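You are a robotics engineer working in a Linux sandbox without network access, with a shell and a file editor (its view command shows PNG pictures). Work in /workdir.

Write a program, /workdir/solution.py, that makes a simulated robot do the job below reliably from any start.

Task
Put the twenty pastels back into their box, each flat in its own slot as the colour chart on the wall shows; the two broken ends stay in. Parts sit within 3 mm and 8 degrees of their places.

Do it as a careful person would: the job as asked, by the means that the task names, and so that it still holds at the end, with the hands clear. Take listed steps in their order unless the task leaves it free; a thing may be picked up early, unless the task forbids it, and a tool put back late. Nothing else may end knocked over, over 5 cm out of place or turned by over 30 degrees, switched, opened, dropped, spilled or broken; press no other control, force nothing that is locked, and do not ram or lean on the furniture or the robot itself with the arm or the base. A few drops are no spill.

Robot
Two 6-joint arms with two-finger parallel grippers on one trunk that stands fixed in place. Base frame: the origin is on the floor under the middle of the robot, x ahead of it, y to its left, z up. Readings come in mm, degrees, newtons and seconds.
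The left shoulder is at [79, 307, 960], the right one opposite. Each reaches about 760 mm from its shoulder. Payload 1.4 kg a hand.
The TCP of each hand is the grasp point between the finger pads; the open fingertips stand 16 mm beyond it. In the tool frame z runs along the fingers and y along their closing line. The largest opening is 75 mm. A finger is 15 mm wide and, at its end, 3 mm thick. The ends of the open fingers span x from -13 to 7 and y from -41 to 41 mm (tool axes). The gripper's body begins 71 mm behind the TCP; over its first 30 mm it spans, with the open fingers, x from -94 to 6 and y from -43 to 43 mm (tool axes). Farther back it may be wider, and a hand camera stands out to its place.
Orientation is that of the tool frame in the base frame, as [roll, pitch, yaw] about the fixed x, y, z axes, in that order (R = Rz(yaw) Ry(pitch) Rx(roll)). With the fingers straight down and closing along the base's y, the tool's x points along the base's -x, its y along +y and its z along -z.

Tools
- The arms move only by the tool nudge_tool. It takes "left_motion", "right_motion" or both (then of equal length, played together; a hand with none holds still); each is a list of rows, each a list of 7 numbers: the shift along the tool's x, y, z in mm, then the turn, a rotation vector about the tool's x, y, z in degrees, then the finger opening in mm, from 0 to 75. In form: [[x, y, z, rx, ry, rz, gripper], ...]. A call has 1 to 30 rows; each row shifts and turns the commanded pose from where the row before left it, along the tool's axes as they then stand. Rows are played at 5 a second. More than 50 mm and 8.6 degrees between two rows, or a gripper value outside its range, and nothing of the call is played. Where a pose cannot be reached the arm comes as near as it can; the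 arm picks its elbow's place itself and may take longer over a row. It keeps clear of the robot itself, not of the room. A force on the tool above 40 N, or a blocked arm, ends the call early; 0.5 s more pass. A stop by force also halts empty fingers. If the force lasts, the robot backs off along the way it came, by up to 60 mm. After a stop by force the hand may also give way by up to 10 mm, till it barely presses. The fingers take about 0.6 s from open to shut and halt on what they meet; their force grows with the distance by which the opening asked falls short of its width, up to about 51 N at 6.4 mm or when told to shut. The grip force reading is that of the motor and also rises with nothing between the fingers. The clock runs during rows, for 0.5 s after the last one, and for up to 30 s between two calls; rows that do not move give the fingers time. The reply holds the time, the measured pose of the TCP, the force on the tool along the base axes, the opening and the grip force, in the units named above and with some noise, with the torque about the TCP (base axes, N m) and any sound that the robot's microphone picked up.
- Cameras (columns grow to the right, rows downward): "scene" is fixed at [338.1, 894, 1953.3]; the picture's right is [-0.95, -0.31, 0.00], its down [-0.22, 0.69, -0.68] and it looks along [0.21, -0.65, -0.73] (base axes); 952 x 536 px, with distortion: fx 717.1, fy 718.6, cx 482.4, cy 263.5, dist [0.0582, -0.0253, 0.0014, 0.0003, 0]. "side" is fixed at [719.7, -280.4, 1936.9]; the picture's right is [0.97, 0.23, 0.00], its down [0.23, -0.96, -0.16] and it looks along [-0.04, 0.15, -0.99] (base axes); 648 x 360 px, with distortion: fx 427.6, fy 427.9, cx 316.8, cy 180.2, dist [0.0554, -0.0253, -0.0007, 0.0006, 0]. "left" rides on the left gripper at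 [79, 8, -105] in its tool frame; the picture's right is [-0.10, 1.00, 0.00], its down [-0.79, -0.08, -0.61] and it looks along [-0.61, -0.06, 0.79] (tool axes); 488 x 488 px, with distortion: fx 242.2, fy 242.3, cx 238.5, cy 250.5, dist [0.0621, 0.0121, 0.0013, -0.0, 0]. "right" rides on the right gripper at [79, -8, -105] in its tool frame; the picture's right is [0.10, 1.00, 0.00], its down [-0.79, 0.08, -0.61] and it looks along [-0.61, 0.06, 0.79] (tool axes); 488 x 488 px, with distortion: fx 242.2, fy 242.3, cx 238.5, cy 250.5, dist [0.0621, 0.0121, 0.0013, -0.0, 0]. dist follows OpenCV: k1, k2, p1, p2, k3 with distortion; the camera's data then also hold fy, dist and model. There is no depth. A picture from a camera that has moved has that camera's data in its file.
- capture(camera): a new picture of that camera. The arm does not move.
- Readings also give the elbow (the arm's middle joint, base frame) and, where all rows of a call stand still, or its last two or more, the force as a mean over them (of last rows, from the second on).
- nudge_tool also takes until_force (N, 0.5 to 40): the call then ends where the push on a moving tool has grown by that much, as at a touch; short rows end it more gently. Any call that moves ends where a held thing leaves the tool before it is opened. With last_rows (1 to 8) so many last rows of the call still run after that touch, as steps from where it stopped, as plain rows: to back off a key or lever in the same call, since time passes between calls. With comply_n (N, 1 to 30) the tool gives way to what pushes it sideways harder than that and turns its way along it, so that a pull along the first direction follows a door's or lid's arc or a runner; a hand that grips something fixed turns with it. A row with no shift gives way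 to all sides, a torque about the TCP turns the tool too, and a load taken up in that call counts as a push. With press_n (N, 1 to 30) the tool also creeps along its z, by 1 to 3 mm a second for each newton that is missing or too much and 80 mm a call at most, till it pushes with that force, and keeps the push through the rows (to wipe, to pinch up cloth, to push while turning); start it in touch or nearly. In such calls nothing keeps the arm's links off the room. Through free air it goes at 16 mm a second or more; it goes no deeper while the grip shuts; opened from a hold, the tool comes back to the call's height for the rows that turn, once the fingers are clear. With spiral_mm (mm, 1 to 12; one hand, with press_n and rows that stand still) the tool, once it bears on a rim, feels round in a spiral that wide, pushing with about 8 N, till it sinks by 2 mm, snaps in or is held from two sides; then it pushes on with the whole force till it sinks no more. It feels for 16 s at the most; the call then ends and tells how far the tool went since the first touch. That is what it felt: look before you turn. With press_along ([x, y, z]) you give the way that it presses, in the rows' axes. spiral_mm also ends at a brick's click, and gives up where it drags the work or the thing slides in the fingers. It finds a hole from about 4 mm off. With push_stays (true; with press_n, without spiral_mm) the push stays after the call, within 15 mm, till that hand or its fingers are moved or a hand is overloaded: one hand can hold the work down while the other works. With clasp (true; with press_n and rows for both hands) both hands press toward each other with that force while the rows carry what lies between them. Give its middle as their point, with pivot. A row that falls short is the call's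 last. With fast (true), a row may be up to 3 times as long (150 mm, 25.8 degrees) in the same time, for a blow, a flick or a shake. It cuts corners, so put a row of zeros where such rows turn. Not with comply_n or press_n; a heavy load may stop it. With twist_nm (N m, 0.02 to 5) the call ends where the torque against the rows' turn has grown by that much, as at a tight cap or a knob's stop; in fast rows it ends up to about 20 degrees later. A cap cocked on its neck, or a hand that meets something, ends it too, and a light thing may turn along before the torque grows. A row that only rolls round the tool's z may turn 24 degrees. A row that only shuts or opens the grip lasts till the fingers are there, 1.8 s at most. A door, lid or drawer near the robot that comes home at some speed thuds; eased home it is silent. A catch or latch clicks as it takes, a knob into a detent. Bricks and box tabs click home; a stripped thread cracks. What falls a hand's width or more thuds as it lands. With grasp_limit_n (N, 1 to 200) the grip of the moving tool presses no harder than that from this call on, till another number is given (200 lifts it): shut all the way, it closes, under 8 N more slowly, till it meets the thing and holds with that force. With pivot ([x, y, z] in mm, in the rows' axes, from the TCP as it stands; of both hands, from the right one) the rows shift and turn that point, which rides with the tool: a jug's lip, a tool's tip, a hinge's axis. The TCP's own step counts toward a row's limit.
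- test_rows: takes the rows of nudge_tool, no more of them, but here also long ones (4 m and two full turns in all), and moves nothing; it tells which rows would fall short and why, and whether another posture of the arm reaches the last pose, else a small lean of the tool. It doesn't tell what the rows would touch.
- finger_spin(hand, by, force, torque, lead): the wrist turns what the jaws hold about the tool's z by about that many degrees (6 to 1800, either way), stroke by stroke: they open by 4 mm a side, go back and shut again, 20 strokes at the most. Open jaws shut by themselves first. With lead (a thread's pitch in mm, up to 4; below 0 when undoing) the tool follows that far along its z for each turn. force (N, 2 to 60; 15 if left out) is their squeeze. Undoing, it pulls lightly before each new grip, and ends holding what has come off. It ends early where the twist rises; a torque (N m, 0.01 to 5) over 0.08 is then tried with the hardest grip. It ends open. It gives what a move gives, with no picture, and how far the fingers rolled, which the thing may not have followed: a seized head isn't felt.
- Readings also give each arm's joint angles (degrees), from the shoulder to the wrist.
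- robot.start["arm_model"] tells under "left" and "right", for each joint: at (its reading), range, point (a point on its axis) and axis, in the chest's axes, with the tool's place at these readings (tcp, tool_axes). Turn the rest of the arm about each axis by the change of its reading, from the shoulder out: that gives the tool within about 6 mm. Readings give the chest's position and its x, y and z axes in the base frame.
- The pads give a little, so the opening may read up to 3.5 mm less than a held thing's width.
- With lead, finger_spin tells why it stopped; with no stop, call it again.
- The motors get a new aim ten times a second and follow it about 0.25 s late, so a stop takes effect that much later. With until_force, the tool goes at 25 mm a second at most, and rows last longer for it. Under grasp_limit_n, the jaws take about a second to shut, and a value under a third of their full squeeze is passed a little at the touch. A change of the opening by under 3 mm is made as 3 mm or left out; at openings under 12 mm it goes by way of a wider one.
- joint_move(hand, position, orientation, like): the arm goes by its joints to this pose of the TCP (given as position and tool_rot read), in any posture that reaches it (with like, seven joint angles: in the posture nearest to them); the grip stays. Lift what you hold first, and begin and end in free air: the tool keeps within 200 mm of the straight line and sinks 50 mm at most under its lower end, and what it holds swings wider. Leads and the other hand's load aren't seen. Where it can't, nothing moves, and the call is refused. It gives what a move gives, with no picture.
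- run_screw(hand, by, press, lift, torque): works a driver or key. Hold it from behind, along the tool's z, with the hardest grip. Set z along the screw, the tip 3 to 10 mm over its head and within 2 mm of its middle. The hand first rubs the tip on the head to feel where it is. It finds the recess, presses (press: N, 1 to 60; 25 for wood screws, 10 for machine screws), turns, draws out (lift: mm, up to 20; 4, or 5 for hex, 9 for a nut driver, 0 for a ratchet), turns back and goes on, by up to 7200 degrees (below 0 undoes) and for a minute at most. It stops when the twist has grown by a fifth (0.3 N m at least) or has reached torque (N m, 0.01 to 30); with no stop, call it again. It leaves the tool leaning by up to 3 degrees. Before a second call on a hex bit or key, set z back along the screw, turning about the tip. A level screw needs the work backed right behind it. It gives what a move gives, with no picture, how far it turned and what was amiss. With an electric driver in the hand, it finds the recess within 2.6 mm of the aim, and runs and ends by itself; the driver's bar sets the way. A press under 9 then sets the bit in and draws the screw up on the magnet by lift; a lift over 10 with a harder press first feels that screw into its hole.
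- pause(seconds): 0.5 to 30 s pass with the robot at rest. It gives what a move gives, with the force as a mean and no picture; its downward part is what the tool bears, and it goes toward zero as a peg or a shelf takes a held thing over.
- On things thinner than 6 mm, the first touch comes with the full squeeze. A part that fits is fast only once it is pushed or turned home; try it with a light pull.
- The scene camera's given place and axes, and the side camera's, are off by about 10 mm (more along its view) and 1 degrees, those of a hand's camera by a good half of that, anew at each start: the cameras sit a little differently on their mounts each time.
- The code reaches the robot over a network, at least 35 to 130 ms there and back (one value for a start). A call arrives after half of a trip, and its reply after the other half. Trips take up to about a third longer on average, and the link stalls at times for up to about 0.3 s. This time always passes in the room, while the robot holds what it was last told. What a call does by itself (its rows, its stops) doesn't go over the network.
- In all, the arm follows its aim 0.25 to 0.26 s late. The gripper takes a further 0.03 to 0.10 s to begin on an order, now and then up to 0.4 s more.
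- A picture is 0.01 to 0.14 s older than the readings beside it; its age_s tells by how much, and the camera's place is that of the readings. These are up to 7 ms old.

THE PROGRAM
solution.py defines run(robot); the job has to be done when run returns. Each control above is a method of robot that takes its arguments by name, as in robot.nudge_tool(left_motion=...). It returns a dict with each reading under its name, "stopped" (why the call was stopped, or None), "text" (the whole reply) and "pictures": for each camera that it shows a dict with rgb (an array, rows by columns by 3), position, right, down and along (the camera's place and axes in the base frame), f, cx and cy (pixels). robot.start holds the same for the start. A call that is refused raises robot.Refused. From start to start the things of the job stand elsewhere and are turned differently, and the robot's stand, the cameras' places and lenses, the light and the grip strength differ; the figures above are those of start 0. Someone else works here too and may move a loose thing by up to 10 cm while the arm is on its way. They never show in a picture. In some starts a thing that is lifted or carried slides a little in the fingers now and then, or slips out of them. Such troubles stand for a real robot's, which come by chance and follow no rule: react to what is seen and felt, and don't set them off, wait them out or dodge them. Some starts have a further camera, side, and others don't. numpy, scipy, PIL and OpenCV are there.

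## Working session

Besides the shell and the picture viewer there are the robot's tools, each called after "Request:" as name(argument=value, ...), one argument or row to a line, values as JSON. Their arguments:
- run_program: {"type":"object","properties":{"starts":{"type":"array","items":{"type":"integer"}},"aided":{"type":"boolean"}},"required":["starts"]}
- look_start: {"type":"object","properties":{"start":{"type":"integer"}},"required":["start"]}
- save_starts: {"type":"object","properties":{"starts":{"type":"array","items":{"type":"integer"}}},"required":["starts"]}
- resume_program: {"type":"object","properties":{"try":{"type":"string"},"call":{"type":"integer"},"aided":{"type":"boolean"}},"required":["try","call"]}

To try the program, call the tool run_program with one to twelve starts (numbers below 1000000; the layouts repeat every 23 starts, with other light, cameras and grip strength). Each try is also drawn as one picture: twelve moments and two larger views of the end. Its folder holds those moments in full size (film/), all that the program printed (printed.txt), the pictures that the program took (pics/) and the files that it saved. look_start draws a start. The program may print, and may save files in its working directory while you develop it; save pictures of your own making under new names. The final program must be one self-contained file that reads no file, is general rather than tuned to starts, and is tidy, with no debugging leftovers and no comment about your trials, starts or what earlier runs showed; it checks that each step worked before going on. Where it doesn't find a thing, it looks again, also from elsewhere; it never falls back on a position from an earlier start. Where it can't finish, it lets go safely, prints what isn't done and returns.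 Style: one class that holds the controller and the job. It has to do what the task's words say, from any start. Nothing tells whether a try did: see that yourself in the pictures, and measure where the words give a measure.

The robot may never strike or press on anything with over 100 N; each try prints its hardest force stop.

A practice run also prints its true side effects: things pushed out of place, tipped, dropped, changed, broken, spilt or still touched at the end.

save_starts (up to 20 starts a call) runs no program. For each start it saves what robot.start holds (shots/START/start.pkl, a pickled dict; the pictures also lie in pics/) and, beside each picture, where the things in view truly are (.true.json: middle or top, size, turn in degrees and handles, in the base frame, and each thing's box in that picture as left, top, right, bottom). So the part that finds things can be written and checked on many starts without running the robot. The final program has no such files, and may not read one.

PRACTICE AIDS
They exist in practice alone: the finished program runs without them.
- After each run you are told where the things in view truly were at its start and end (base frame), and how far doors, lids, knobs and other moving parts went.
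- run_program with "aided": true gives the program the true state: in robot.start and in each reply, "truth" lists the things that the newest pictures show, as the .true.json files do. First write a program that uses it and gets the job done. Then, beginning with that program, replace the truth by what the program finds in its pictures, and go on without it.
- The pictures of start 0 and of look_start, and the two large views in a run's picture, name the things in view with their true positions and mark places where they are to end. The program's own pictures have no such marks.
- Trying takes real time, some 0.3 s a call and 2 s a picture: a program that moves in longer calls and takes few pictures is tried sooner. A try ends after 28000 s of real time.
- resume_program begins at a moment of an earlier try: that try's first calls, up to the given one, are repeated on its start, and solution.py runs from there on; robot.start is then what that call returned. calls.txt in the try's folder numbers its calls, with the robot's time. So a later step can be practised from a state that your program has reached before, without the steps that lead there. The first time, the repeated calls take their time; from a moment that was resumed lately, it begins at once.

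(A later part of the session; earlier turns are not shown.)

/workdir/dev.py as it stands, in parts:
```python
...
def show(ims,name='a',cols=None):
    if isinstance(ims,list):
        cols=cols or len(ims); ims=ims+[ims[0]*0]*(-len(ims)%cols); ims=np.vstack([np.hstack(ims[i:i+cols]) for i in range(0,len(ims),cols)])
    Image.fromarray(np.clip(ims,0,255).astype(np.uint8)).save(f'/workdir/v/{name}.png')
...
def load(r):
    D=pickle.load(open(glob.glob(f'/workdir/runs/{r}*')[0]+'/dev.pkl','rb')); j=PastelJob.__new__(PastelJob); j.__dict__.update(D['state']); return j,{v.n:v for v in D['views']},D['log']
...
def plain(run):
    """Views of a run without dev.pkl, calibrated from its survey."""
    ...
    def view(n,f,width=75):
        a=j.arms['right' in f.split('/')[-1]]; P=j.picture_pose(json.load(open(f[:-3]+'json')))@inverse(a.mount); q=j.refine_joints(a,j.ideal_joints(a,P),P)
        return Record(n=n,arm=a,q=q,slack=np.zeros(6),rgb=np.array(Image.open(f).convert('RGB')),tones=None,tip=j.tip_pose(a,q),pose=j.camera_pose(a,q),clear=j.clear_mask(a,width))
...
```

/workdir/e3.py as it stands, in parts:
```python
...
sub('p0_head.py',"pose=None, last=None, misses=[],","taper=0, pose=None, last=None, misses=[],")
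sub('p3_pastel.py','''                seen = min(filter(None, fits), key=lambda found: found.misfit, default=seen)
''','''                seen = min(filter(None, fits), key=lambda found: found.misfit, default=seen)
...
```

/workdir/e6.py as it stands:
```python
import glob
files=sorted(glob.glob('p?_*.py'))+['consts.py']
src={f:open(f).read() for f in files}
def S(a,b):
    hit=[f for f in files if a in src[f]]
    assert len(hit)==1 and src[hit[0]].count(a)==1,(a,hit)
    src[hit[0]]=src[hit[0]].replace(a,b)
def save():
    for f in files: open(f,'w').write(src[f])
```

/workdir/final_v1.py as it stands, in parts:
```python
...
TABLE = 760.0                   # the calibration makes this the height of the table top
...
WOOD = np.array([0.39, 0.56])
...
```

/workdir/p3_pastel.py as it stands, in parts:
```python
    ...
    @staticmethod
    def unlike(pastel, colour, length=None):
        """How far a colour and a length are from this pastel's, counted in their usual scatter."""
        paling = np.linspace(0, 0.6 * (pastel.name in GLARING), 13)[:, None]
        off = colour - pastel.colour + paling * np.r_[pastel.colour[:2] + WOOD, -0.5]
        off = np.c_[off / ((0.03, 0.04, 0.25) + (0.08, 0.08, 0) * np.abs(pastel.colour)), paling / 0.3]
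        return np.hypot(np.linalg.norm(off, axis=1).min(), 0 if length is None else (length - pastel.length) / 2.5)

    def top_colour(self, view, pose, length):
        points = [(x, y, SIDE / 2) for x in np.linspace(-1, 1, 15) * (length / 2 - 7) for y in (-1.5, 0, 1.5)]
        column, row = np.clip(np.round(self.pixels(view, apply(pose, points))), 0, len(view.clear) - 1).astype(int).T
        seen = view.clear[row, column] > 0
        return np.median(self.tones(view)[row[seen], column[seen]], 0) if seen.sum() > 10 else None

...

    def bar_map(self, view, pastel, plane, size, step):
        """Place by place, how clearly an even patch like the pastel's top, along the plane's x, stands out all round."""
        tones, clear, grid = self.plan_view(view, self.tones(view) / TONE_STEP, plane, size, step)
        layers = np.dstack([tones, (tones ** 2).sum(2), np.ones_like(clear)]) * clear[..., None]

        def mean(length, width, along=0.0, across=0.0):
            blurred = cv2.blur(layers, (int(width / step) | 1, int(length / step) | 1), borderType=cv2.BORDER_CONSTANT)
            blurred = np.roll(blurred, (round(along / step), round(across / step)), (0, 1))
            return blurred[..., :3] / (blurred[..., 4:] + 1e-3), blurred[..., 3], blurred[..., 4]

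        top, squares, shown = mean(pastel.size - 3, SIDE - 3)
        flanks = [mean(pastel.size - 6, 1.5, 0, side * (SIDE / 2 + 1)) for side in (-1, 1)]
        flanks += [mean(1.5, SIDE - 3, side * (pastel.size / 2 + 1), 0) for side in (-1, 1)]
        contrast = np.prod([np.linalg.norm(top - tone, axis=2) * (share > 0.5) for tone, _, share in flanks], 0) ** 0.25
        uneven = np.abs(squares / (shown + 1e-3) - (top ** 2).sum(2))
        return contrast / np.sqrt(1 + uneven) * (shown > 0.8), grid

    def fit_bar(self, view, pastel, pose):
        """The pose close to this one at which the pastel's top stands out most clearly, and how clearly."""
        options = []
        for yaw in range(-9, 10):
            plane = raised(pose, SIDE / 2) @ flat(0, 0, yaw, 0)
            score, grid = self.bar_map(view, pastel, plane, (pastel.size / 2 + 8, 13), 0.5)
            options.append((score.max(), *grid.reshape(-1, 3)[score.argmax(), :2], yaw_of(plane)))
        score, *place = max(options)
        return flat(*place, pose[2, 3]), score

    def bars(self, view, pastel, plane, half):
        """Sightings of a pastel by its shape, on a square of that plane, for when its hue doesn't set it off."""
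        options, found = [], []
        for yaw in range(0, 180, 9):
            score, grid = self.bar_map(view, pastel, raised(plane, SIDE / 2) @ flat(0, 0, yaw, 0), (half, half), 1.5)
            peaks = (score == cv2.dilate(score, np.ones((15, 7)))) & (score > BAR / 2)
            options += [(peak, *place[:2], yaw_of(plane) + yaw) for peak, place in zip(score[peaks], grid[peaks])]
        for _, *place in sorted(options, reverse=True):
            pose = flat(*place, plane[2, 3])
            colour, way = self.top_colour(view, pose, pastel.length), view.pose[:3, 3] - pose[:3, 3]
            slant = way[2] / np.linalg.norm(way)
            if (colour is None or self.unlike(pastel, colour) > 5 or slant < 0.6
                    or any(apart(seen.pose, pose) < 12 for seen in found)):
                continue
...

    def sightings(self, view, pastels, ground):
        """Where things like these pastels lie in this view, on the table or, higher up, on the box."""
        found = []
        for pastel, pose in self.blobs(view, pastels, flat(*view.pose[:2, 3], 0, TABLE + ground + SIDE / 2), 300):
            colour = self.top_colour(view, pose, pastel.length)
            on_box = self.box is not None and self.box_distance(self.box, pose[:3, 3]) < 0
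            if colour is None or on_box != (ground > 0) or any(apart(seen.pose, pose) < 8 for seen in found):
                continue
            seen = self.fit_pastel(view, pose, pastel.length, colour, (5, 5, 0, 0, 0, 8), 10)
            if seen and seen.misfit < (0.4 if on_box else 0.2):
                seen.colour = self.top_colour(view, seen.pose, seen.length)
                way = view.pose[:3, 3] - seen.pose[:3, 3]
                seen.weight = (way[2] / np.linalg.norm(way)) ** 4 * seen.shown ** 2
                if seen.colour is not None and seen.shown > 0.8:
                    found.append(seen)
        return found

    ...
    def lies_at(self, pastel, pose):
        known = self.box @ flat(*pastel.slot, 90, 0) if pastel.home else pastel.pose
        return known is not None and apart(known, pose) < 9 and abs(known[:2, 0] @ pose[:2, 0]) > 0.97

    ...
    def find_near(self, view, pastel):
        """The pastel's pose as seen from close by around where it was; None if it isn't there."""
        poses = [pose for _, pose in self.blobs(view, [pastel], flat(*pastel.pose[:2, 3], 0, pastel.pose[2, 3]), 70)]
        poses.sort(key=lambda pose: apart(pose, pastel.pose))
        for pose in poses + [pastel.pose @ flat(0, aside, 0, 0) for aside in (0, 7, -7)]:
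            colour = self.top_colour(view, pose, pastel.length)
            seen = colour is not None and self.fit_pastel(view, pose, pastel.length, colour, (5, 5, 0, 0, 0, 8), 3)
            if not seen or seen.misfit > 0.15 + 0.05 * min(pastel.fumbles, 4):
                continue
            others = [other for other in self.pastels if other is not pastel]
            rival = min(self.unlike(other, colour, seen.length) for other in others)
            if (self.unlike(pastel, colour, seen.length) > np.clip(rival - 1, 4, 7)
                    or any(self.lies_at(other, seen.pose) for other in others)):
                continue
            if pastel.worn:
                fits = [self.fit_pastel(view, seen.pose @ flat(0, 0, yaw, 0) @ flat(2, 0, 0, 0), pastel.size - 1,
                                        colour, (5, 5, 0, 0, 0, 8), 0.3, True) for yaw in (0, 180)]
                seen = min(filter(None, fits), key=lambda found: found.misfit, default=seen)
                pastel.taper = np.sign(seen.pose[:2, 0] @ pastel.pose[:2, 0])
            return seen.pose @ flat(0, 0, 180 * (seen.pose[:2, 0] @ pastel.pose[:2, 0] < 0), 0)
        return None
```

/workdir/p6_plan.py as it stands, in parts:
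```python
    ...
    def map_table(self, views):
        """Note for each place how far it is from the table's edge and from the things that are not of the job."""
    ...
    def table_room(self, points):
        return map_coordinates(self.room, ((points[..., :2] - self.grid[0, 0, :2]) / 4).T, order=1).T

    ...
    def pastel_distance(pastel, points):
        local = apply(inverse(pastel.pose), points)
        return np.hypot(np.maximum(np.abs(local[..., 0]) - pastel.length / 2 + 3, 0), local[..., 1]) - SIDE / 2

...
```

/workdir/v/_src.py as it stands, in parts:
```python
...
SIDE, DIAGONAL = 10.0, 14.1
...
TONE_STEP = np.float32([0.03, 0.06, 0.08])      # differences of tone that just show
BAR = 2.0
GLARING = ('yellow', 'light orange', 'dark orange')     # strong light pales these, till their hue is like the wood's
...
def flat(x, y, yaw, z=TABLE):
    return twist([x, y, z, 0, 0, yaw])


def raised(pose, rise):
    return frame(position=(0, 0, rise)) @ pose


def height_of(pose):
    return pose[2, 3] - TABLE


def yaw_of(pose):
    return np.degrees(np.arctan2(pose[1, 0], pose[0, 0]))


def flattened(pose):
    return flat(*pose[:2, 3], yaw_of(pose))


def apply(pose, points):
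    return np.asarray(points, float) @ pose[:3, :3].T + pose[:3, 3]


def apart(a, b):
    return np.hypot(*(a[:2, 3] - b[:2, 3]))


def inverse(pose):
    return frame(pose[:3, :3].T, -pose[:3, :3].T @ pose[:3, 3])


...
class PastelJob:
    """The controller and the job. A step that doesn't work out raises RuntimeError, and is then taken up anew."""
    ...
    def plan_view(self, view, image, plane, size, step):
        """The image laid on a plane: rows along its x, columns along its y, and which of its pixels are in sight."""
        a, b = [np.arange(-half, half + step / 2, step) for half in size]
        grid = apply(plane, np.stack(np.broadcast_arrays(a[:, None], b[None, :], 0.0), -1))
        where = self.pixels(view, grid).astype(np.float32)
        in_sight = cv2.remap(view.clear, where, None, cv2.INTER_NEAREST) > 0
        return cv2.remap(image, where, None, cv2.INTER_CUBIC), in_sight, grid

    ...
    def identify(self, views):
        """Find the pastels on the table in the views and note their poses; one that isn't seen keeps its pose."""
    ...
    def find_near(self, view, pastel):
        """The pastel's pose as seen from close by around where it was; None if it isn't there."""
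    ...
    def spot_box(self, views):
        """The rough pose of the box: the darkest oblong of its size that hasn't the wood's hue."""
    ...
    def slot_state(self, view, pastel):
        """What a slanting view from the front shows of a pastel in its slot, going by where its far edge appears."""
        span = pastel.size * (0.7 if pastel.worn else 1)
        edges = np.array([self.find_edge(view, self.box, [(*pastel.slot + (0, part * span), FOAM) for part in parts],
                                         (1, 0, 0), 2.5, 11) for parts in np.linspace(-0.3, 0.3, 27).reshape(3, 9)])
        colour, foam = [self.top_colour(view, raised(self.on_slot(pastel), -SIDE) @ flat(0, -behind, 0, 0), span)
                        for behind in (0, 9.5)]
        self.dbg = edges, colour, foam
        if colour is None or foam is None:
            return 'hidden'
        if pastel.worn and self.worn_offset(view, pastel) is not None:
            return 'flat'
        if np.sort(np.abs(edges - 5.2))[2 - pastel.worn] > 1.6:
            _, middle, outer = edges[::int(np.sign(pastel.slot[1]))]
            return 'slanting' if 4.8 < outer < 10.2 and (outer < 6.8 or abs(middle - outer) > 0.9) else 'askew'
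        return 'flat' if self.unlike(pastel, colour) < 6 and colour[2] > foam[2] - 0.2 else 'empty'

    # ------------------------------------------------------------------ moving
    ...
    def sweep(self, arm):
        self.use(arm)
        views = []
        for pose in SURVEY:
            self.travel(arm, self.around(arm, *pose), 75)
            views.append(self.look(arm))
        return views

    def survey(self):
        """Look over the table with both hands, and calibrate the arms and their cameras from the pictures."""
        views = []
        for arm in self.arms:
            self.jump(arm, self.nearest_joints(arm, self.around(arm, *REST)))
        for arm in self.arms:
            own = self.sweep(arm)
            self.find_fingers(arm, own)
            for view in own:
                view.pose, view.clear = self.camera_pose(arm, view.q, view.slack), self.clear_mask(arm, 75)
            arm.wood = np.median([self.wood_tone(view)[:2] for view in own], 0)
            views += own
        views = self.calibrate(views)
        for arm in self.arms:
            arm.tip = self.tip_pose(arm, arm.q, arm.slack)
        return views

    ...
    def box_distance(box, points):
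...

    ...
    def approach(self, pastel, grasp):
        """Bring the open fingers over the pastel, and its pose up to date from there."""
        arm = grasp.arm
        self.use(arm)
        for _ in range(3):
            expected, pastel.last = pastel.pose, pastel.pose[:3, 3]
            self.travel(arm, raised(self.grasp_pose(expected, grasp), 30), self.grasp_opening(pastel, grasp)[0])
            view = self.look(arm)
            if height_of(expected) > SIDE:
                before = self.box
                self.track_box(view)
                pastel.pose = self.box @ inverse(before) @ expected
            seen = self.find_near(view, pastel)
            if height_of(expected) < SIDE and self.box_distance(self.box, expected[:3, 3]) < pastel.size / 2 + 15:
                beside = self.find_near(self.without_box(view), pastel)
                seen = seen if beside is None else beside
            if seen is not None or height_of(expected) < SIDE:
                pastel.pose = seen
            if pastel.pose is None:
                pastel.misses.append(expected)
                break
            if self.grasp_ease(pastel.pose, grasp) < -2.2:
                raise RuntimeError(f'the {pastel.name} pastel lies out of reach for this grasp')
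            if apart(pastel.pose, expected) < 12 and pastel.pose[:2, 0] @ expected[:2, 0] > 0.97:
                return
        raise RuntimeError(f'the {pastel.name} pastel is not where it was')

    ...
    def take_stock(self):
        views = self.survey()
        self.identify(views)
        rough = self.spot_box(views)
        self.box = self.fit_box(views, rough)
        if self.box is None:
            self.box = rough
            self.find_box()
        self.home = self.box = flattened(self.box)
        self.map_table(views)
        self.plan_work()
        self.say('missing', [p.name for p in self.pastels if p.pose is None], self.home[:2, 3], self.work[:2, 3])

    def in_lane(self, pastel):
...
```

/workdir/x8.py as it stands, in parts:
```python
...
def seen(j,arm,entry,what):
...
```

View /workdir/v/a.png

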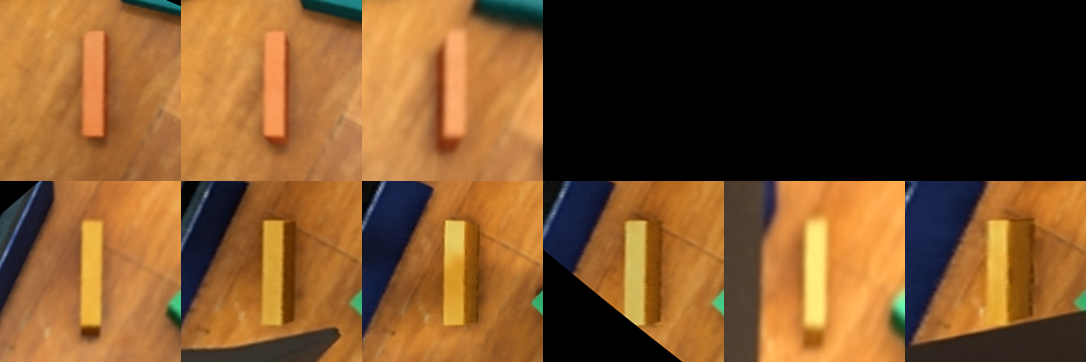

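```bash
cd /workdir; cat > e8.py <<'E'
from e6 import *
s=src['p3_pastel.py']; a=s.index('    def bar_map('); b=s.index('    def sightings(')
src['p3_pastel.py']=s[:a]+'''    def bar_map(self, view, pastel, plane, size, step):
        """Place by place, how clearly an even patch like the pastel's top stands out all round, along the plane's x."""
        tones, clear, grid = self.plan_view(view, self.tones(view) / TONE_STEP, plane, size, step)
        layers, third = np.dstack([tones, clear]) * clear[..., None], (pastel.size - 4) / 3

        def patch(length, width, along, across):
            total = cv2.blur(layers, (int(width / step) | 1, int(length / step) | 1), borderType=cv2.BORDER_CONSTANT)
            total = np.roll(total, (round(along / step), round(across / step)), (0, 1))
            return np.where(total[..., 3:] > 0.5, total[..., :3] / (total[..., 3:] + 1e-3), np.nan)

        tops = {k: patch(third, SIDE - 3, k * third, 0) for k in (-1, 0, 1)}
        steps = [tops[k] - patch(third, 2, k * third, side * (SIDE / 2 + 1.3)) for k in tops for side in (-1, 1)]
        steps += [tops[k] - patch(2, SIDE - 3, k * (pastel.size / 2 + 1.3), 0) for k in (-1, 1)]
        uneven = np.linalg.norm([tops[k] - tops[0] for k in (-1, 1)], axis=3).max(0)
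        return np.nan_to_num(np.linalg.norm(steps, axis=3).min(0) / np.hypot(1, uneven / 2)), grid

    def fit_bar(self, view, pastel, pose):
        """The pose close to this one at which the pastel's top stands out most clearly, and how clearly."""
        options = []
        for yaw in np.linspace(-7.5, 7.5, 11):
            plane = raised(pose, SIDE / 2) @ flat(0, 0, yaw, 0)
            score, grid = self.bar_map(view, pastel, plane, (pastel.size / 2 + 8, 13), 0.5)
            options.append((score.max(), *grid.reshape(-1, 3)[score.argmax(), :2], yaw_of(plane)))
        score, *place = max(options)
        return Record(pose=flat(*place, pose[2, 3]), score=score)

    def bars(self, view, pastel, plane, half):
        """Sightings of a pastel by its shape, on a square of that plane, for when its hue doesn't set it off."""
        options, found = [], []
        for yaw in range(0, 180, 9):
            score, grid = self.bar_map(view, pastel, raised(plane, SIDE / 2) @ flat(0, 0, yaw, 0), (half, half), 1.5)
            way = grid - view.pose[:3, 3]
            peaks = ((score == cv2.dilate(score, np.ones((15, 7)))) & (score > BAR / 2)
                     & (np.hypot(way[..., 0], way[..., 1]) < -1.2 * way[..., 2]))
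            options += [(peak, *place[:2], yaw_of(plane) + yaw) for peak, place in zip(score[peaks], grid[peaks])]
        others = [other for other in self.pastels if other is not pastel and other.pose is not None]
        for _, *place in sorted(options, reverse=True):
            pose = flat(*place, plane[2, 3])
            colour, axis = self.top_colour(view, pose, pastel.length), apply(pose, np.outer((-15, 0, 15), (1, 0, 0)))
            if (colour is not None and self.unlike(pastel, colour) < 4
                    and all(self.pastel_distance(other, axis).min() > 4 for other in others)
                    and all(apart(seen.pose, pose) > 12 for seen in found)):
                found.append(self.fit_bar(view, pastel, pose))
        return [seen for seen in found if seen.score > BAR]

'''+s[b:]
S('''        if np.sort(np.abs(edges - 5.2))[2 - pastel.worn] > 1.6:''','''        if np.abs(edges - 5.2).max() > 1.6:''')
S('''        return 'flat' if self.unlike(pastel, colour) < 6 and colour[2] > foam[2] - 0.2 else 'empty'
''','''        if self.unlike(pastel, colour) > 6 or colour[2] < foam[2] - 0.2:
            return 'empty'
        return 'askew' if pastel.worn else 'flat'
''')
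save()
E
python3 e8.py; sed -n 18,26p p6_plan.py; ls runs/*/dev.pkl | wc -l; ls runs/*/dev.pkl | cut -d/ -f2 | tr '\n' ' '; cat harness.py | head -60
```

```text
    def box_distance(box, points):
        return (np.abs(apply(inverse(box), points)[..., :2]) - BOX).max(-1)

    @staticmethod
    def pastel_distance(pastel, points):
        local = apply(inverse(pastel.pose), points)
        return np.hypot(np.maximum(np.abs(local[..., 0]) - pastel.length / 2 + 3, 0), local[..., 1]) - SIDE / 2

    def loose_room(self, points, pastel, boxes):
72
008_start109 008_start110 008_start111 009_start109 009_start110 011_start109 012_start109 013_start109 014_start109 015_start112 015_start113 015_start114 015_start115 015_start116 015_start117 016_start114 017_start114 018_start114 019_start114 020_start119 020_start120 020_start122 020_start123 021_start122 022_start122 023_start122 024_start122 025_start122 026_start124 026_start125 026_start126 026_start127 026_start128 027_start122 028_start122 029_start124 030_start124 031_start124 032_start124 033_start124 034_start124 035_start124 036_start124 037_start129 037_start130 037_start131 037_start132 037_start133 040_start129 042_start129 043_start129 043_start130 043_start134 043_start135 043_start136 044_start134 045_start134 046_start137 046_start138 046_start139 046_start140 046_start141 047_start138 048_start138 050_start142 050_start143 050_start144 050_start145 050_start146 056_start1019 056_start1023 056_start21 
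import pickle, time, traceback
np.set_printoptions(suppress=True, linewidth=220, formatter={'float': lambda x: f'{x:.2f}'})
LIMIT=2300
class Limit(Exception): pass
class Spy:
    def __init__(s, robot): s.r=robot; s.start=robot.start; s.Refused=robot.Refused; s.log=[]; s.n=0; s.last=robot.start
    def __getattr__(s, name):
        def call(**k):
            if len(s.log)>=LIMIT: raise Limit()
            r=getattr(s.r,name)(**k); s.n+=1
            s.log.append((s.n,name,k,{a:b for a,b in r.items() if a not in('pictures','text') and (a!='truth' or name=='capture')}))
            s.truth=r.get('truth')
            if r.get('heard'):
                print(f'[{s.n} 0s] HEARD',r['heard'])
                if 'crash' in str(r['heard']): s.broke=True
            if 'time_s' in r and name!='capture': s.last=r
            return r
        return call
class Dev(PastelJob):
    views=[]; marks={}
    def look(s, arm):
        v=PastelJob.look(s,arm); v.n=s.robot.n; v.truth=s.robot.log[-1][3].get('truth'); v.box=getattr(s,'box',None); v.homes=[p.home for p in s.pastels]; v.held=arm.held and (arm.held.pastel.index,arm.held.pose.copy()); v.width=arm.width
        for u in s.views[-40:-30]: u.tones=None
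        s.views.append(v); return v
    def search(s,pastel):
        if s.robot.__dict__.get('broke') and pastel.tries>2: pastel.tries=99; raise RuntimeError('given up '+pastel.name)
        PastelJob.search(s,pastel)
    def say(s,*a): print(f'[{s.robot.n} {s.robot.last.get("time_s",0):.0f}s]',*[f'{x:.2f}' if isinstance(x,float) else x for x in a])
    def rep(s,arm,entry,what):
        hold=arm.held.pose@flat(0,0,arm.held.grasp.yaw,0); P=inverse(s.box)@arm.tip@hold; off=apply(P@inverse(entry.pose),entry.point)-entry.point
        s.say('  ',what,'off',off,'mid',P[2,3],'rot',np.degrees(turn_of(P[:3,:3]@entry.pose[:3,:3].T)),'w',arm.width,arm.grip,'b',arm.held.pose[1,3],s.true(arm.held.pastel,what=='press'))
    def true(s,pastel,fresh=False):
        if 'truth' not in s.robot.start: return ''
        T=s.robot.truth; return ''.join(f"T z={t['centre'][2]:.0f} tilt={t['tilt']} foot={t['foot_top_z'][0]-760:.0f}" for t in T or [] if t['name']==pastel.name+' pastel')
    def state(s): return {k:v for k,v in s.__dict__.items() if k not in('robot','dbg','mishaps')}
    def mark(s): s.marks[s.robot.n]=pickle.dumps(s.state())
    def dump(s):
        for v in s.views: v.tones=None
        pickle.dump(dict(views=s.views,log=s.robot.log,state=s.state(),marks=s.marks),open('dev.pkl','wb'))
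def run(robot):
    if RESUME: j=Dev.__new__(Dev); j.robot=Spy(robot); j.mishaps=(RuntimeError,robot.Refused)
    else: j=Dev(Spy(robot))
    try:
        if RESUME:
            import base64,zlib; j.robot.n=RESUME[0]; j.__dict__.update(pickle.loads(zlib.decompress(base64.b64decode(RESUME[1]))))
        experiment(j)
    except Limit: print('call limit')
    except Exception: traceback.print_exc(file=__import__('sys').stdout)
    finally: j.dump(); print('\n'.join(['.'*200]*10))
```

```bash
cd /workdir; cat > t153.py <<'E'
from dev import *
import sys
cv2.setNumThreads(1)
def opened(r):
    if os.path.exists(f'runs/{r}/dev.pkl'):
        j,V,L=load(r); V=[V[n] for n in sorted(V)][:24]; arms=j.arms; home=j.home
        j.pastels=PastelJob(Record(start=pickle.load(open('shots/147/start.pkl','rb')),Refused=KeyError)).pastels; j.box=None
    else:
        j,V,N,get=plain(r); home=None
    j.identify(V); j.box=home if home is not None else j.spot_box(V)
    return j,V
if __name__=='__main__':
  for r in sys.argv[1:]:
    j,V=opened(r); t=time.time(); print(r,'missing',[p.name for p in j.pastels if p.pose is None])
    for p in j.pastels:
        if p.name not in GLARING: continue
        ref=p.pose
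        if '147' in r and ref is None: ref={'dark orange':flat(551,238.5,118,765),'light orange':flat(594,-93,118,765)}[p.name]
        F=[s for v in V for s in j.bars(v,p,flat(*v.pose[:2,3],0,765),210) if j.box_distance(j.box,s.pose[:3,3])>0]
        tr=[s for s in F if apart(s.pose,ref)<10]; fa=[s for s in F if apart(s.pose,ref)>=10]
        print('  ',p.name,'true',sorted([round(float(s.score),1) for s in tr])[::-1][:5],'false',sorted([(round(float(s.score),1),*s.pose[:2,3].round().astype(int).tolist()) for s in fa])[::-1][:3],len(fa),flush=True)
    print('   t',round(time.time()-t))
E
(python3 t153.py 051_start147 056_start21 056_start1019 056_start1023 > v/o1.txt 2>&1 &  python3 t153.py 050_start142 050_start143 050_start144 050_start145 > v/o2.txt 2>&1; wait); cat v/o1.txt v/o2.txt
```

```text
051_start147 missing ['dark orange']
   yellow true [7.2, 3.7, 3.0] false [(7.7, 605, 191), (6.5, 349, -142), (6.1, 346, -136)] 14
   light orange true [3.3, 2.7, 2.1, 2.0] false [(11.3, 588, -98), (8.4, 585, -97), (8.1, 351, 79)] 60
   dark orange true [4.6, 4.0, 4.0, 4.0, 3.7] false [(43.6, 519, -339), (35.9, 527, -96), (35.7, 523, -96)] 292
   t 121
056_start21 missing []
   yellow true [11.6, 10.8, 10.7, 10.2, 9.8] false [(16.9, 667, -399), (10.9, 500, -372), (9.9, 524, -19)] 31
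   light orange true [10.7, 10.4, 9.8, 9.8, 8.2] false [(10.7, 300, 68), (4.9, 298, 163), (4.7, 606, -21)] 25
   dark orange true [8.4, 7.1, 5.6, 5.2, 4.9] false [(45.2, 452, -231), (45.0, 451, -231), (31.5, 447, -234)] 269
   t 112
056_start1019 missing []
   yellow true [10.6, 9.8, 8.7, 8.3, 7.8] false [(16.2, 663, -355), (5.8, 677, 104), (4.4, 606, 20)] 27
   light orange true [8.7, 8.6, 7.1, 6.3, 6.2] false [(8.5, 588, 504), (8.3, 585, 498), (6.2, 304, 26)] 40
   dark orange true [8.2, 7.9, 7.6, 7.2, 7.0] false [(52.3, 444, -287), (49.0, 444, -285), (45.3, 379, 40)] 278
   t 113
056_start1023 missing []
   yellow true [11.9, 10.7, 9.8, 9.4, 8.7] false [(6.4, 579, -461), (4.5, 606, -484), (4.0, 607, 67)] 23
   light orange true [10.1, 9.8, 9.1, 8.2, 7.0] false [(4.7, 607, 67), (3.9, 304, -160), (3.8, 584, -401)] 33
   dark orange true [15.0, 10.3, 8.6, 8.1, 7.8] false [(53.2, 375, -277), (52.9, 375, -278), (43.2, 502, -36)] 340
   t 118
050_start142 missing []
   yellow true [11.0, 9.5, 8.2, 7.8, 3.7] false [(7.7, 673, 160), (7.0, 580, -459), (6.8, 584, -467)] 47
   light orange true [9.7, 9.0, 7.9, 6.7, 3.4] false [(4.7, 608, 351), (4.5, 601, 337), (4.2, 585, -402)] 41
   dark orange true [10.4, 8.3, 7.9, 7.7, 6.1] false [(49.9, 414, 224), (40.8, 480, -186), (35.8, 415, 224)] 293
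   t 123
050_start143 missing []
   yellow true [10.4, 7.2, 6.8] false [(7.2, 595, 435), (5.9, 667, 309), (5.1, 663, 355)] 42
   light orange true [8.7, 8.2, 7.8, 7.6, 6.7] false [(12.7, 456, -118), (7.7, 625, 163), (7.7, 590, -316)] 46
   dark orange true [10.5, 9.1, 7.2, 6.6, 6.4] false [(67.8, 416, 139), (57.0, 394, 371), (30.3, 410, 137)] 321
   t 120
050_start144 missing []
   yellow true [11.6, 11.0, 9.9, 9.5, 9.0] false [(6.7, 575, -475), (5.3, 681, 253), (4.6, 665, 227)] 38
   light orange true [10.0, 7.4, 6.7, 6.6, 6.1] false [(10.5, 303, -124), (6.0, 591, 101), (5.0, 655, 275)] 40
   dark orange true [6.9, 6.9, 6.6, 6.5, 5.6] false [(50.1, 546, -50), (40.4, 512, -163), (32.8, 516, -163)] 309
   t 117
050_start145 missing []
   yellow true [11.1, 10.6, 8.5, 7.6, 7.5] false [(16.2, 665, -355), (5.5, 488, 81), (4.5, 609, 23)] 25
   light orange true [8.8, 8.5, 8.0, 7.6, 6.7] false [(8.5, 589, 506), (8.5, 586, 505), (6.3, 614, 291)] 31
   dark orange true [8.8, 8.3, 7.9, 7.0, 6.3] false [(73.6, 439, -285), (57.3, 509, -103), (47.3, 403, -161)] 293
   t 111
```

```bash
cd /workdir; cat > e9.py <<'E'
from e6 import *
s=src['p3_pastel.py']; a=s.index('    def fit_bar('); b=s.index('    def sightings(')
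src['p3_pastel.py']=s[:a]+'''    def bars(self, view, pastel, plane, half):
        """Sightings of a pastel by its shape, on a square of that plane, for when its hue doesn't set it off."""
        peaks, found = [], []
        for yaw in range(0, 180, 6):
            score, grid = self.bar_map(view, pastel, raised(plane, SIDE / 2) @ flat(0, 0, yaw, 0), (half, half), 1.3)
            way = grid - view.pose[:3, 3]
            peak = ((score == cv2.dilate(score, np.ones((15, 7)))) & (score > BAR)
                    & (np.hypot(way[..., 0], way[..., 1]) < -1.2 * way[..., 2]))
            peaks += [(value, *place[:2], yaw_of(plane) + yaw) for value, place in zip(score[peak], grid[peak])]
        others = [other for other in self.pastels if other is not pastel and other.pose is not None]
        for score, *place in sorted(peaks, reverse=True):
            pose = flat(*place, plane[2, 3])
            colour, axis = self.top_colour(view, pose, pastel.length), apply(pose, np.outer((-15, 0, 15), (1, 0, 0)))
            if (colour is not None and self.unlike(pastel, colour) < 4
                    and all(self.pastel_distance(other, axis).min() > 4 for other in others)
                    and all(apart(seen.pose, pose) > 12 for seen in found)):
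                found.append(Record(pose=pose, score=score, colour=colour))
        return found

'''+s[b:]
save()
E
python3 e9.py
cat > t154.py <<'E'
from t153 import *
r=sys.argv[1]; j,V=opened(r); ims=[]
for p in j.pastels:
    if p.name not in GLARING: continue
    print(p.name,None if p.pose is None else p.pose[:2,3]); t=time.time()
    F=[]
    for v in V:
        for s in j.bars(v,p,flat(*v.pose[:2,3],0,765),190):
            if j.box_distance(j.box,s.pose[:3,3])>0: s.v=v; F.append(s)
    F.sort(key=lambda s:-s.score); print(len(F),round(time.time()-t)); row=[]
    for s in F[:9]:
        im=j.plan_view(s.v,s.v.rgb,raised(s.pose,5),(45,30),0.5)[0].copy(); cv2.putText(im,f'{s.score:.1f} {s.pose[0,3]:.0f},{s.pose[1,3]:.0f}',(2,12),0,.4,(255,255,255),1); cv2.putText(im,f'u{j.unlike(p,s.colour):.1f} b{s.colour[2]:.2f}',(2,175),0,.4,(255,255,255),1); row.append(im)
    ims+=(row+[np.zeros((181,121,3),np.uint8)]*9)[:9]
show(ims,sys.argv[2],9)
E
python3 t154.py 051_start147 a & python3 t154.py 056_start21 b; wait
```

```text
yellow [530.48  -9.75]
20 32
light orange [462.17   4.47]
18 31
dark orange [392.23  11.15]
42 32
yellow [614.75 197.84]
5 32
light orange [508.87  38.11]
11 32
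dark orange None
42 32
```

View /workdir/v/a.png

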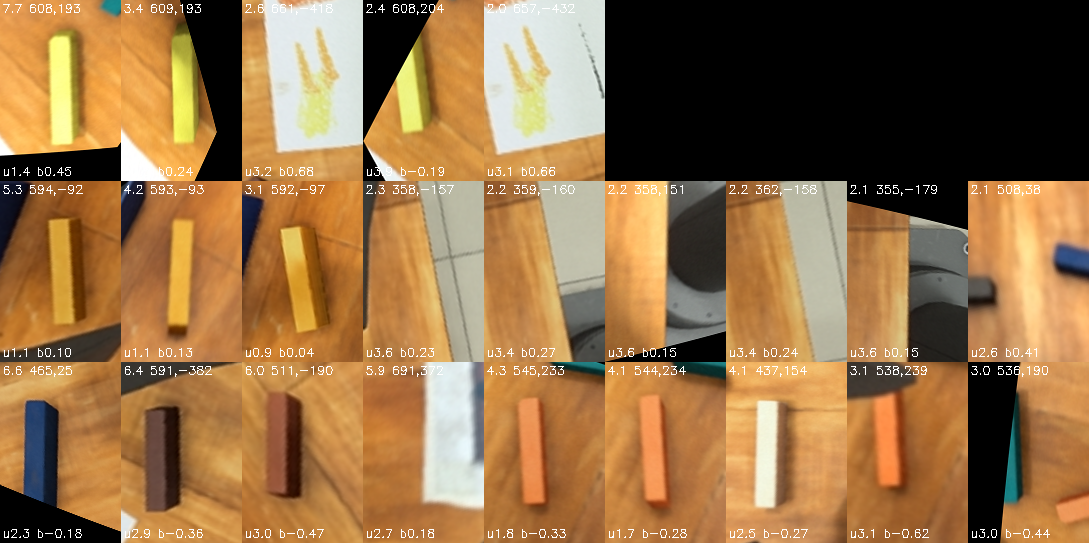

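View /workdir/v/b.png

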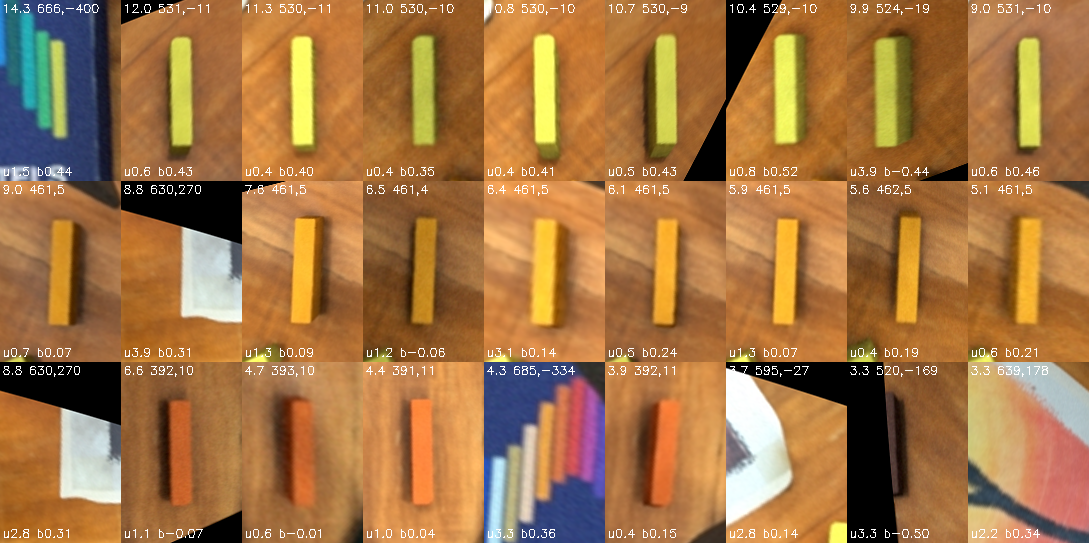

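```bash
cd /workdir; grep -n -A6 "def unlike" final_v1.py; cat > e10.py <<'E'
from e6 import *
s=src['p3_pastel.py']; a=s.index('        paling = np.linspace'); b=s.index('    def top_colour(')
v=open('final_v1.py').read(); old=v[v.index('def unlike('):]; old=old[:old.index('    def top_colour(')]; old=old.split('\n',2)[2]
s=s[:a]+old+'''    def unlike_in_glare(self, pastel, colour):
        """The same for a colour that strong light may have paled."""
        paling = np.r_[pastel.colour[:2] + WOOD, -0.5] * (pastel.name in GLARING)
        return min(np.hypot(self.unlike(pastel, colour + part * paling), part / 0.3) for part in np.arange(13) / 20)

'''+s[b:]
a=s.index('    def bar_map('); b=s.index('    def sightings(')
src['p3_pastel.py']=s[:a]+'''    def bar_map(self, view, pastel, plane, half):
        """Place by place, how clearly an even patch like the pastel's top stands out all round, along the plane's x."""
        step, third = 1.25, (pastel.size - 4) / 3
        tones, clear, grid = self.plan_view(view, self.tones(view) / TONE_STEP, plane, (half, half), step)
        layers = np.dstack([np.where(clear[..., None], tones, 0), clear])

        def patch(image, length, width, along=0.0, across=0.0):
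            total = cv2.blur(image, (int(width / step) | 1, int(length / step) | 1), borderType=cv2.BORDER_CONSTANT)
            total = np.roll(total, (round(along / step), round(across / step)), (0, 1))
            return np.where(total[..., 3:] > 0.7, total[..., :3] / (total[..., 3:] + 1e-6), np.nan)

        top = patch(layers, 3 * third, SIDE - 3)
        flanks = [patch(layers, third, 2, k * third, side * (SIDE / 2 + 1.3)) for k in (-1, 0, 1) for side in (-1, 1)]
        flanks += [patch(layers, 2, SIDE - 3, side * (pastel.size / 2 + 1.3)) for side in (-1, 1)]
        uneven = np.abs(patch(layers ** 2, 3 * third, SIDE - 3) - top ** 2).sum(2)
        return np.nan_to_num(np.linalg.norm(top - flanks, axis=3).min(0) / np.sqrt(1 + uneven)), grid

    def bars(self, view, pastel, middle, half):
        """Sightings of a pastel on the table around this place by its shape, for when its hue doesn't set it off."""
        peaks, found = [], []
        for yaw in range(0, 180, 6):
            score, grid = self.bar_map(view, pastel, flat(*middle[:2], yaw, TABLE + SIDE), half)
            way = grid - view.pose[:3, 3]
            peak = ((score == cv2.dilate(score, np.ones((15, 7)))) & (score > BAR)
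                    & (np.hypot(way[..., 0], way[..., 1]) < -1.2 * way[..., 2]))
            peaks += [(value, *place[:2], yaw) for value, place in zip(score[peak], grid[peak])]
        for score, *place in sorted(peaks, reverse=True):
            pose = flat(*place, TABLE + SIDE / 2)
            colour = self.top_colour(view, pose, pastel.length)
            if (colour is not None and self.unlike_in_glare(pastel, colour) < 4
                    and self.box_distance(self.box, pose[:3, 3]) > 0
                    and not any(self.lies_at(other, pose) for other in self.pastels if other is not pastel)
                    and all(apart(seen.pose, pose) > 12 for seen in found)):
                found.append(Record(pose=pose, score=score, colour=colour))
        return found

'''+s[b:]
S("if self.unlike(pastel, colour) > 6 or colour[2]","if self.unlike_in_glare(pastel, colour) > 6 or colour[2]")
S("BAR = 2.0","BAR = 1.3")
save()
E
python3 e10.py; sed -i 's/j.bars(v,p,flat(\*v.pose\[:2,3\],0,765),190)/j.bars(v,p,v.pose[:3,3],190)/; s/j.unlike(p,s.colour)/j.unlike_in_glare(p,s.colour)/' t154.py
python3 t154.py 051_start147 a > v/o1.txt & python3 t154.py 056_start21 b > v/o2.txt; wait; cat v/o1.txt v/o2.txt
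```

```text
498:    def unlike(pastel, colour, length=None):
499-        """How far a colour and a length are from this pastel's, counted in their usual scatter."""
500-        off = (colour - pastel.colour) / ((0.03, 0.04, 0.25) + (0.08, 0.08, 0) * np.abs(pastel.colour))
501-        return np.linalg.norm(np.r_[off, 0 if length is None else (length - pastel.length) / 2.5])
502-
503-    def top_colour(self, view, pose, length):
504-        points = [(x, y, SIDE / 2) for x in np.linspace(-1, 1, 15) * (length / 2 - 7) for y in (-1.5, 0, 1.5)]
yellow [614.75 197.84]
4 31
light orange None
13 31
dark orange None
42 31
yellow [530.48  -9.75]
13 31
light orange [462.17   4.47]
12 31
dark orange [392.23  11.15]
19 31
```

View /workdir/v/a.png

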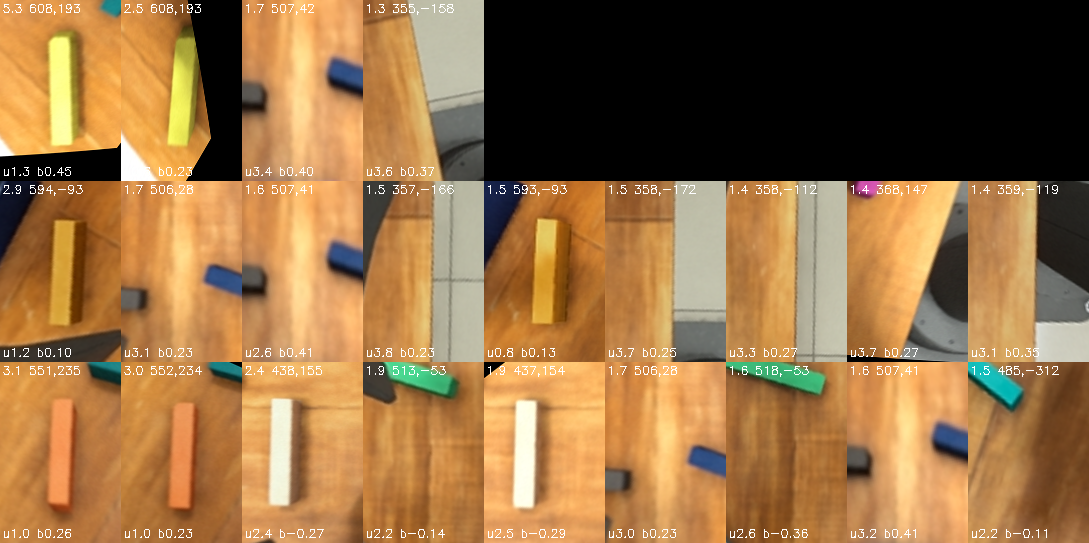

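```bash
cd /workdir; cat > e11.py <<'E'
from e6 import *
s=src['p3_pastel.py']; a=s.index('        for score, *place in sorted(peaks'); b=s.index('    def sightings(')
src['p3_pastel.py']=s[:a]+'''        others = [other for other in self.pastels if other is not pastel and other.pose is not None]
        for score, *place in sorted(peaks, reverse=True):
            pose = flat(*place, TABLE + SIDE / 2)
            colour = self.top_colour(view, pose, pastel.length)
            if (colour is not None and self.box_distance(self.box, pose[:3, 3]) > 0
                    and all(self.pastel_distance(other, pose[:3, 3]) > 4 for other in others)
                    and all(apart(seen.pose, pose) > 5 for seen in found)):
                found.append(Record(pose=pose, merit=score - 0.5 * self.unlike_in_glare(pastel, colour)))
        return found

    def find_paled(self, views, pastel, around=None):
        """The pose of a pastel that strong light has paled, anywhere in the views or around a place; else None."""
        if pastel.name not in GLARING:
            return None
        found = [seen for view in views
                 for seen in self.bars(view, pastel, *((view.pose[:3, 3], 190) if around is None else (around, 60)))]
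        for seen in found:
            seen.merit -= 0.5 * sum(apart(miss, seen.pose) < 12 for miss in pastel.misses)
        best = max(found, key=lambda seen: seen.merit, default=None)
        return best.pose if best and best.merit > 1 else None

'''+s[b:]
S("BAR = 1.3\n","BAR = 1.3                       # a patch that stands out by so many of them may be a pastel\n")
S('''            return seen.pose @ flat(0, 0, 180 * (seen.pose[:2, 0] @ pastel.pose[:2, 0] < 0), 0)
        return None
''','''            return seen.pose
        return None
''')
S('''                seen = seen if beside is None else beside
            if seen is not None or height_of(expected) < SIDE:
                pastel.pose = seen
            if pastel.pose is None:
                pastel.misses.append(expected)
                break
''','''                seen = seen if beside is None else beside
            if seen is None and height_of(expected) < SIDE:
                seen = pastel.pose = self.find_paled([view], pastel, expected[:3, 3])
            if seen is not None:
                pastel.pose = seen @ flat(0, 0, 180 * (seen[:2, 0] @ expected[:2, 0] < 0), 0)
            if pastel.pose is None:
                pastel.misses.append(expected)
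                break
''')
S('''        self.home = self.box = flattened(self.box)
''','''        self.home = self.box = flattened(self.box)
        for pastel in self.pastels:
            if pastel.pose is None:
                pastel.pose = self.find_paled(views, pastel)
''')
S('''            for arm in self.arms:
                self.identify(self.sweep(arm))
                if pastel.pose is not None:
                    return
        if found:
            best = min(found, key=lambda seen: self.unlike(pastel, seen.colour, seen.length) + 10 * seen.misfit)
            pastel.pose = best.pose
            return
        raise RuntimeError(f'the {pastel.name} pastel is nowhere to be seen')
''','''            for arm in self.arms:
                swept = self.sweep(arm)
                views += swept
                self.identify(swept)
                if pastel.pose is not None:
                    return
        best = min(found, key=lambda seen: self.unlike(pastel, seen.colour, seen.length) + 10 * seen.misfit,
                   default=None)
        pastel.pose = best.pose if best else self.find_paled(views, pastel)
        if pastel.pose is None:
            raise RuntimeError(f'the {pastel.name} pastel is nowhere to be seen')
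''')
save()
E
python3 e11.py; grep -n "find_near" p*.py; cat > t155.py <<'E'
from t153 import *
for r in sys.argv[1:]:
    j,V=opened(r); print(r,'missing',[p.name for p in j.pastels if p.pose is None])
    for p in j.pastels:
        if p.name not in GLARING[1:]: continue
        ref=p.pose
        if '147' in r and ref is None: ref={'dark orange':flat(551,238.5,118,765),'light orange':flat(594,-93,118,765)}[p.name]
        F=[s for v in V for s in j.bars(v,p,v.pose[:3,3],190)]
        tr=[s for s in F if apart(s.pose,ref)<10]; fa=[s for s in F if apart(s.pose,ref)>=10]
        print('  ',p.name,'true',sorted([round(float(s.merit),1) for s in tr])[::-1][:5],'false',sorted([(round(float(s.merit),1),*s.pose[:2,3].round().astype(int).tolist()) for s in fa])[::-1][:3],len(fa),flush=True)
E
(python3 t155.py 051_start147 056_start21 056_start1019 056_start1023 > v/o1.txt 2>&1 &  python3 t155.py 050_start142 050_start143 050_start144 050_start145 > v/o2.txt 2>&1; wait); cat v/o1.txt v/o2.txt
```

```text
p3_pastel.py:203:    def find_near(self, view, pastel):
p7_act.py:16:            seen = self.find_near(view, pastel)
p7_act.py:18:                beside = self.find_near(self.without_box(view), pastel)
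051_start147 missing ['light orange', 'dark orange']
   light orange true [2.3, 1.1, -4.4] false [(0.3, 507, 41), (0.2, 506, 28), (-0.1, 355, -158)] 63
   dark orange true [2.6, 2.5] false [(1.2, 438, 155), (0.8, 513, -53), (0.6, 437, 154)] 64
056_start21 missing []
   light orange true [4.3, 4.2, 4.0, 3.8, 3.7] false [(2.4, 667, -399), (2.0, 525, -18), (0.2, 521, -14)] 51
   dark orange true [4.9, 3.5, 3.4, 3.2, -1.0] false [(0.6, 667, -399), (0.6, 639, 179), (0.6, 632, 168)] 52
056_start1019 missing []
   light orange true [5.4, 4.5, 4.0, 2.3] false [(2.7, 664, -355), (1.2, 441, 116), (-0.3, 650, 224)] 35
   dark orange true [5.0, 4.2, 4.1, 3.5, 2.3] false [(2.3, 441, 116), (1.4, 664, -355), (0.6, 635, 209)] 35
056_start1023 missing []
   light orange true [7.7, 6.4, 5.7, 4.8, 3.4] false [(-0.8, 457, 376), (-0.9, 457, 370), (-1.0, 620, 18)] 37
   dark orange true [5.2, 3.9, 3.4, 2.8, 2.6] false [(0.5, 645, 283), (0.5, 637, 273), (0.4, 457, 376)] 37
050_start142 missing []
   light orange true [6.2, 5.7, 4.3, 3.2, -2.3] false [(-0.5, 470, 141), (-0.8, 632, 271), (-1.1, 680, 159)] 41
   dark orange true [5.3, 5.0, 4.8, 4.1, 2.8] false [(0.6, 635, 271), (0.6, 632, 271), (0.5, 463, 117)] 41
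050_start143 missing []
   light orange true [4.6, 4.4, 3.4, 3.3, 3.3] false [(-0.7, 510, 333), (-0.7, 441, -59), (-0.7, 313, -404)] 53
   dark orange true [4.1, 3.5, 3.3, 3.0, 2.8] false [(0.9, 698, 400), (0.8, 441, -59), (0.7, 460, 68)] 52
050_start144 missing []
   light orange true [4.0, 3.7, 3.1, 2.8, -2.9] false [(-0.8, 660, 237), (-0.8, 353, -336), (-1.2, 474, 29)] 42
   dark orange true [4.4, 4.2, 4.2, 3.6, 2.8] false [(0.5, 648, 264), (0.5, 473, -36), (0.4, 474, -45)] 42
050_start145 missing []
   light orange true [4.7, 3.9, 3.3, 1.7] false [(2.8, 665, -354), (0.7, 440, 115), (-0.6, 461, -1)] 44
   dark orange true [4.9, 4.5, 4.4, 3.9, 3.6] false [(1.7, 440, 115), (1.6, 665, -354), (0.6, 651, 227)] 44
```

```bash
cd /workdir; cat > e12.py <<'E'
from e6 import *
S('''        for pastel in self.pastels:
            if pastel.pose is None:
                pastel.pose = self.find_paled(views, pastel)
        self.map_table(views)
''','''        self.map_table(views)
        for pastel in self.pastels:
            if pastel.pose is None:
                pastel.pose = self.find_paled(views, pastel)
''')
S('''            if (colour is not None and self.box_distance(self.box, pose[:3, 3]) > 0
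''','''            if (colour is not None and self.box_distance(self.box, pose[:3, 3]) > 0
                    and self.table_room(apply(pose, [(0, -16, 0), (0, 16, 0)])).min() > 0
''')
save()
E
python3 e12.py; sed -n 14,16p p6_plan.py; sed -i 's/    j.identify(V); j.box=home if home is not None else j.spot_box(V)/    j.identify(V); j.box=home if home is not None else j.spot_box(V); j.map_table(V)/' t153.py
cat > t156.py <<'E'
from t153 import *
# approach views: fallback against the hue fit
for r in ['056_start21','056_start1019','056_start1023']:
    j,V,L=load(r)
    for v in V.values():
        if not hasattr(v,'of'): continue
        p=j.pastels[v.of[0]]; p.pose=v.of[1]; a=j.find_near(v,p); F=sorted(j.bars(v,p,p.pose[:3,3],60),key=lambda s:-s.merit)
        d=None if a is None or not F else inverse(a)@F[0].pose
        print(r[4:],p.name,a is not None,[round(float(s.merit),1) for s in F[:2]],None if d is None else (d[:2,3],round((yaw_of(d)+90)%180-90)))
E
(python3 t155.py 051_start147 056_start21 056_start1019 > v/o1.txt 2>&1 &  (python3 t156.py; python3 t155.py 050_start145) > v/o2.txt 2>&1; wait); cat v/o1.txt v/o2.txt
```

```text
    def table_room(self, points):
        return map_coordinates(self.room, ((points[..., :2] - self.grid[0, 0, :2]) / 4).T, order=1).T

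051_start147 missing ['light orange', 'dark orange']
   light orange true [2.3, 1.1, -4.4] false [(0.3, 507, 41), (0.2, 506, 28), (-0.4, 585, -97)] 44
   dark orange true [2.6, 2.5] false [(1.2, 438, 155), (0.8, 513, -53), (0.6, 437, 154)] 45
056_start21 missing []
   light orange true [4.3, 4.2, 4.0, 3.8, 3.7] false [(2.0, 525, -18), (0.2, 521, -14), (-0.0, 525, -20)] 24
   dark orange true [4.9, 3.5, 3.4, 3.2, -1.0] false [(0.3, 465, -179), (0.3, 427, -105), (0.3, 426, -106)] 25
056_start1019 missing []
   light orange true [5.4, 4.5, 4.0, 2.3] false [(1.2, 441, 116), (-0.3, 488, 74), (-0.4, 461, -2)] 20
   dark orange true [5.0, 4.2, 4.1, 3.5, 2.3] false [(2.3, 441, 116), (0.5, 327, -489), (0.5, 325, -482)] 20
start21 dark orange True [2.1] (array([  1.19,   1.17]), -1)
start21 dark orange True [0.5] (array([ -0.16,  -0.07]), -1)
start21 dark orange True [0.1] (array([  9.66, -10.60]), -7)
start21 dark orange True [2.2, 0.3] (array([  0.51,   0.24]), -1)
start21 yellow True [] None
start21 yellow True [] None
start1019 dark orange True [1.9, 0.2] (array([  2.80,   0.69]), 0)
start1019 dark orange True [1.9] (array([  0.98,   0.44]), -1)
start1019 dark orange True [0.2] (array([ 69.35,   9.93]), -48)
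start1019 dark orange True [] None
start1019 yellow True [3.7, -2.3] (array([  0.03,   0.23]), 1)
start1019 yellow True [-1.9] (array([-62.72,  28.86]), -83)
start1019 yellow True [2.4, -1.6] (array([  1.29,   0.60]), 1)
start1019 yellow True [] None
start1023 dark orange True [1.6, 0.2] (array([  2.68,  -0.18]), 2)
start1023 dark orange True [2.9] (array([  0.28,   0.52]), 2)
start1023 dark orange True [] None
start1023 dark orange True [] None
start1023 yellow True [5.8, -3.0] (array([ -0.68,   0.64]), 1)
start1023 yellow True [7.2] (array([  1.12,  -0.51]), 0)
start1023 yellow True [3.1] (array([ -0.24,   0.37]), 0)
start1023 yellow True [] None
050_start145 missing []
   light orange true [4.7, 3.9, 3.3, 1.7] false [(0.7, 440, 115), (-0.6, 461, -1), (-0.7, 488, 75)] 22
   dark orange true [4.9, 4.5, 4.4, 3.9, 3.6] false [(1.7, 440, 115), (0.6, 318, -352), (0.5, 458, 0)] 22
```

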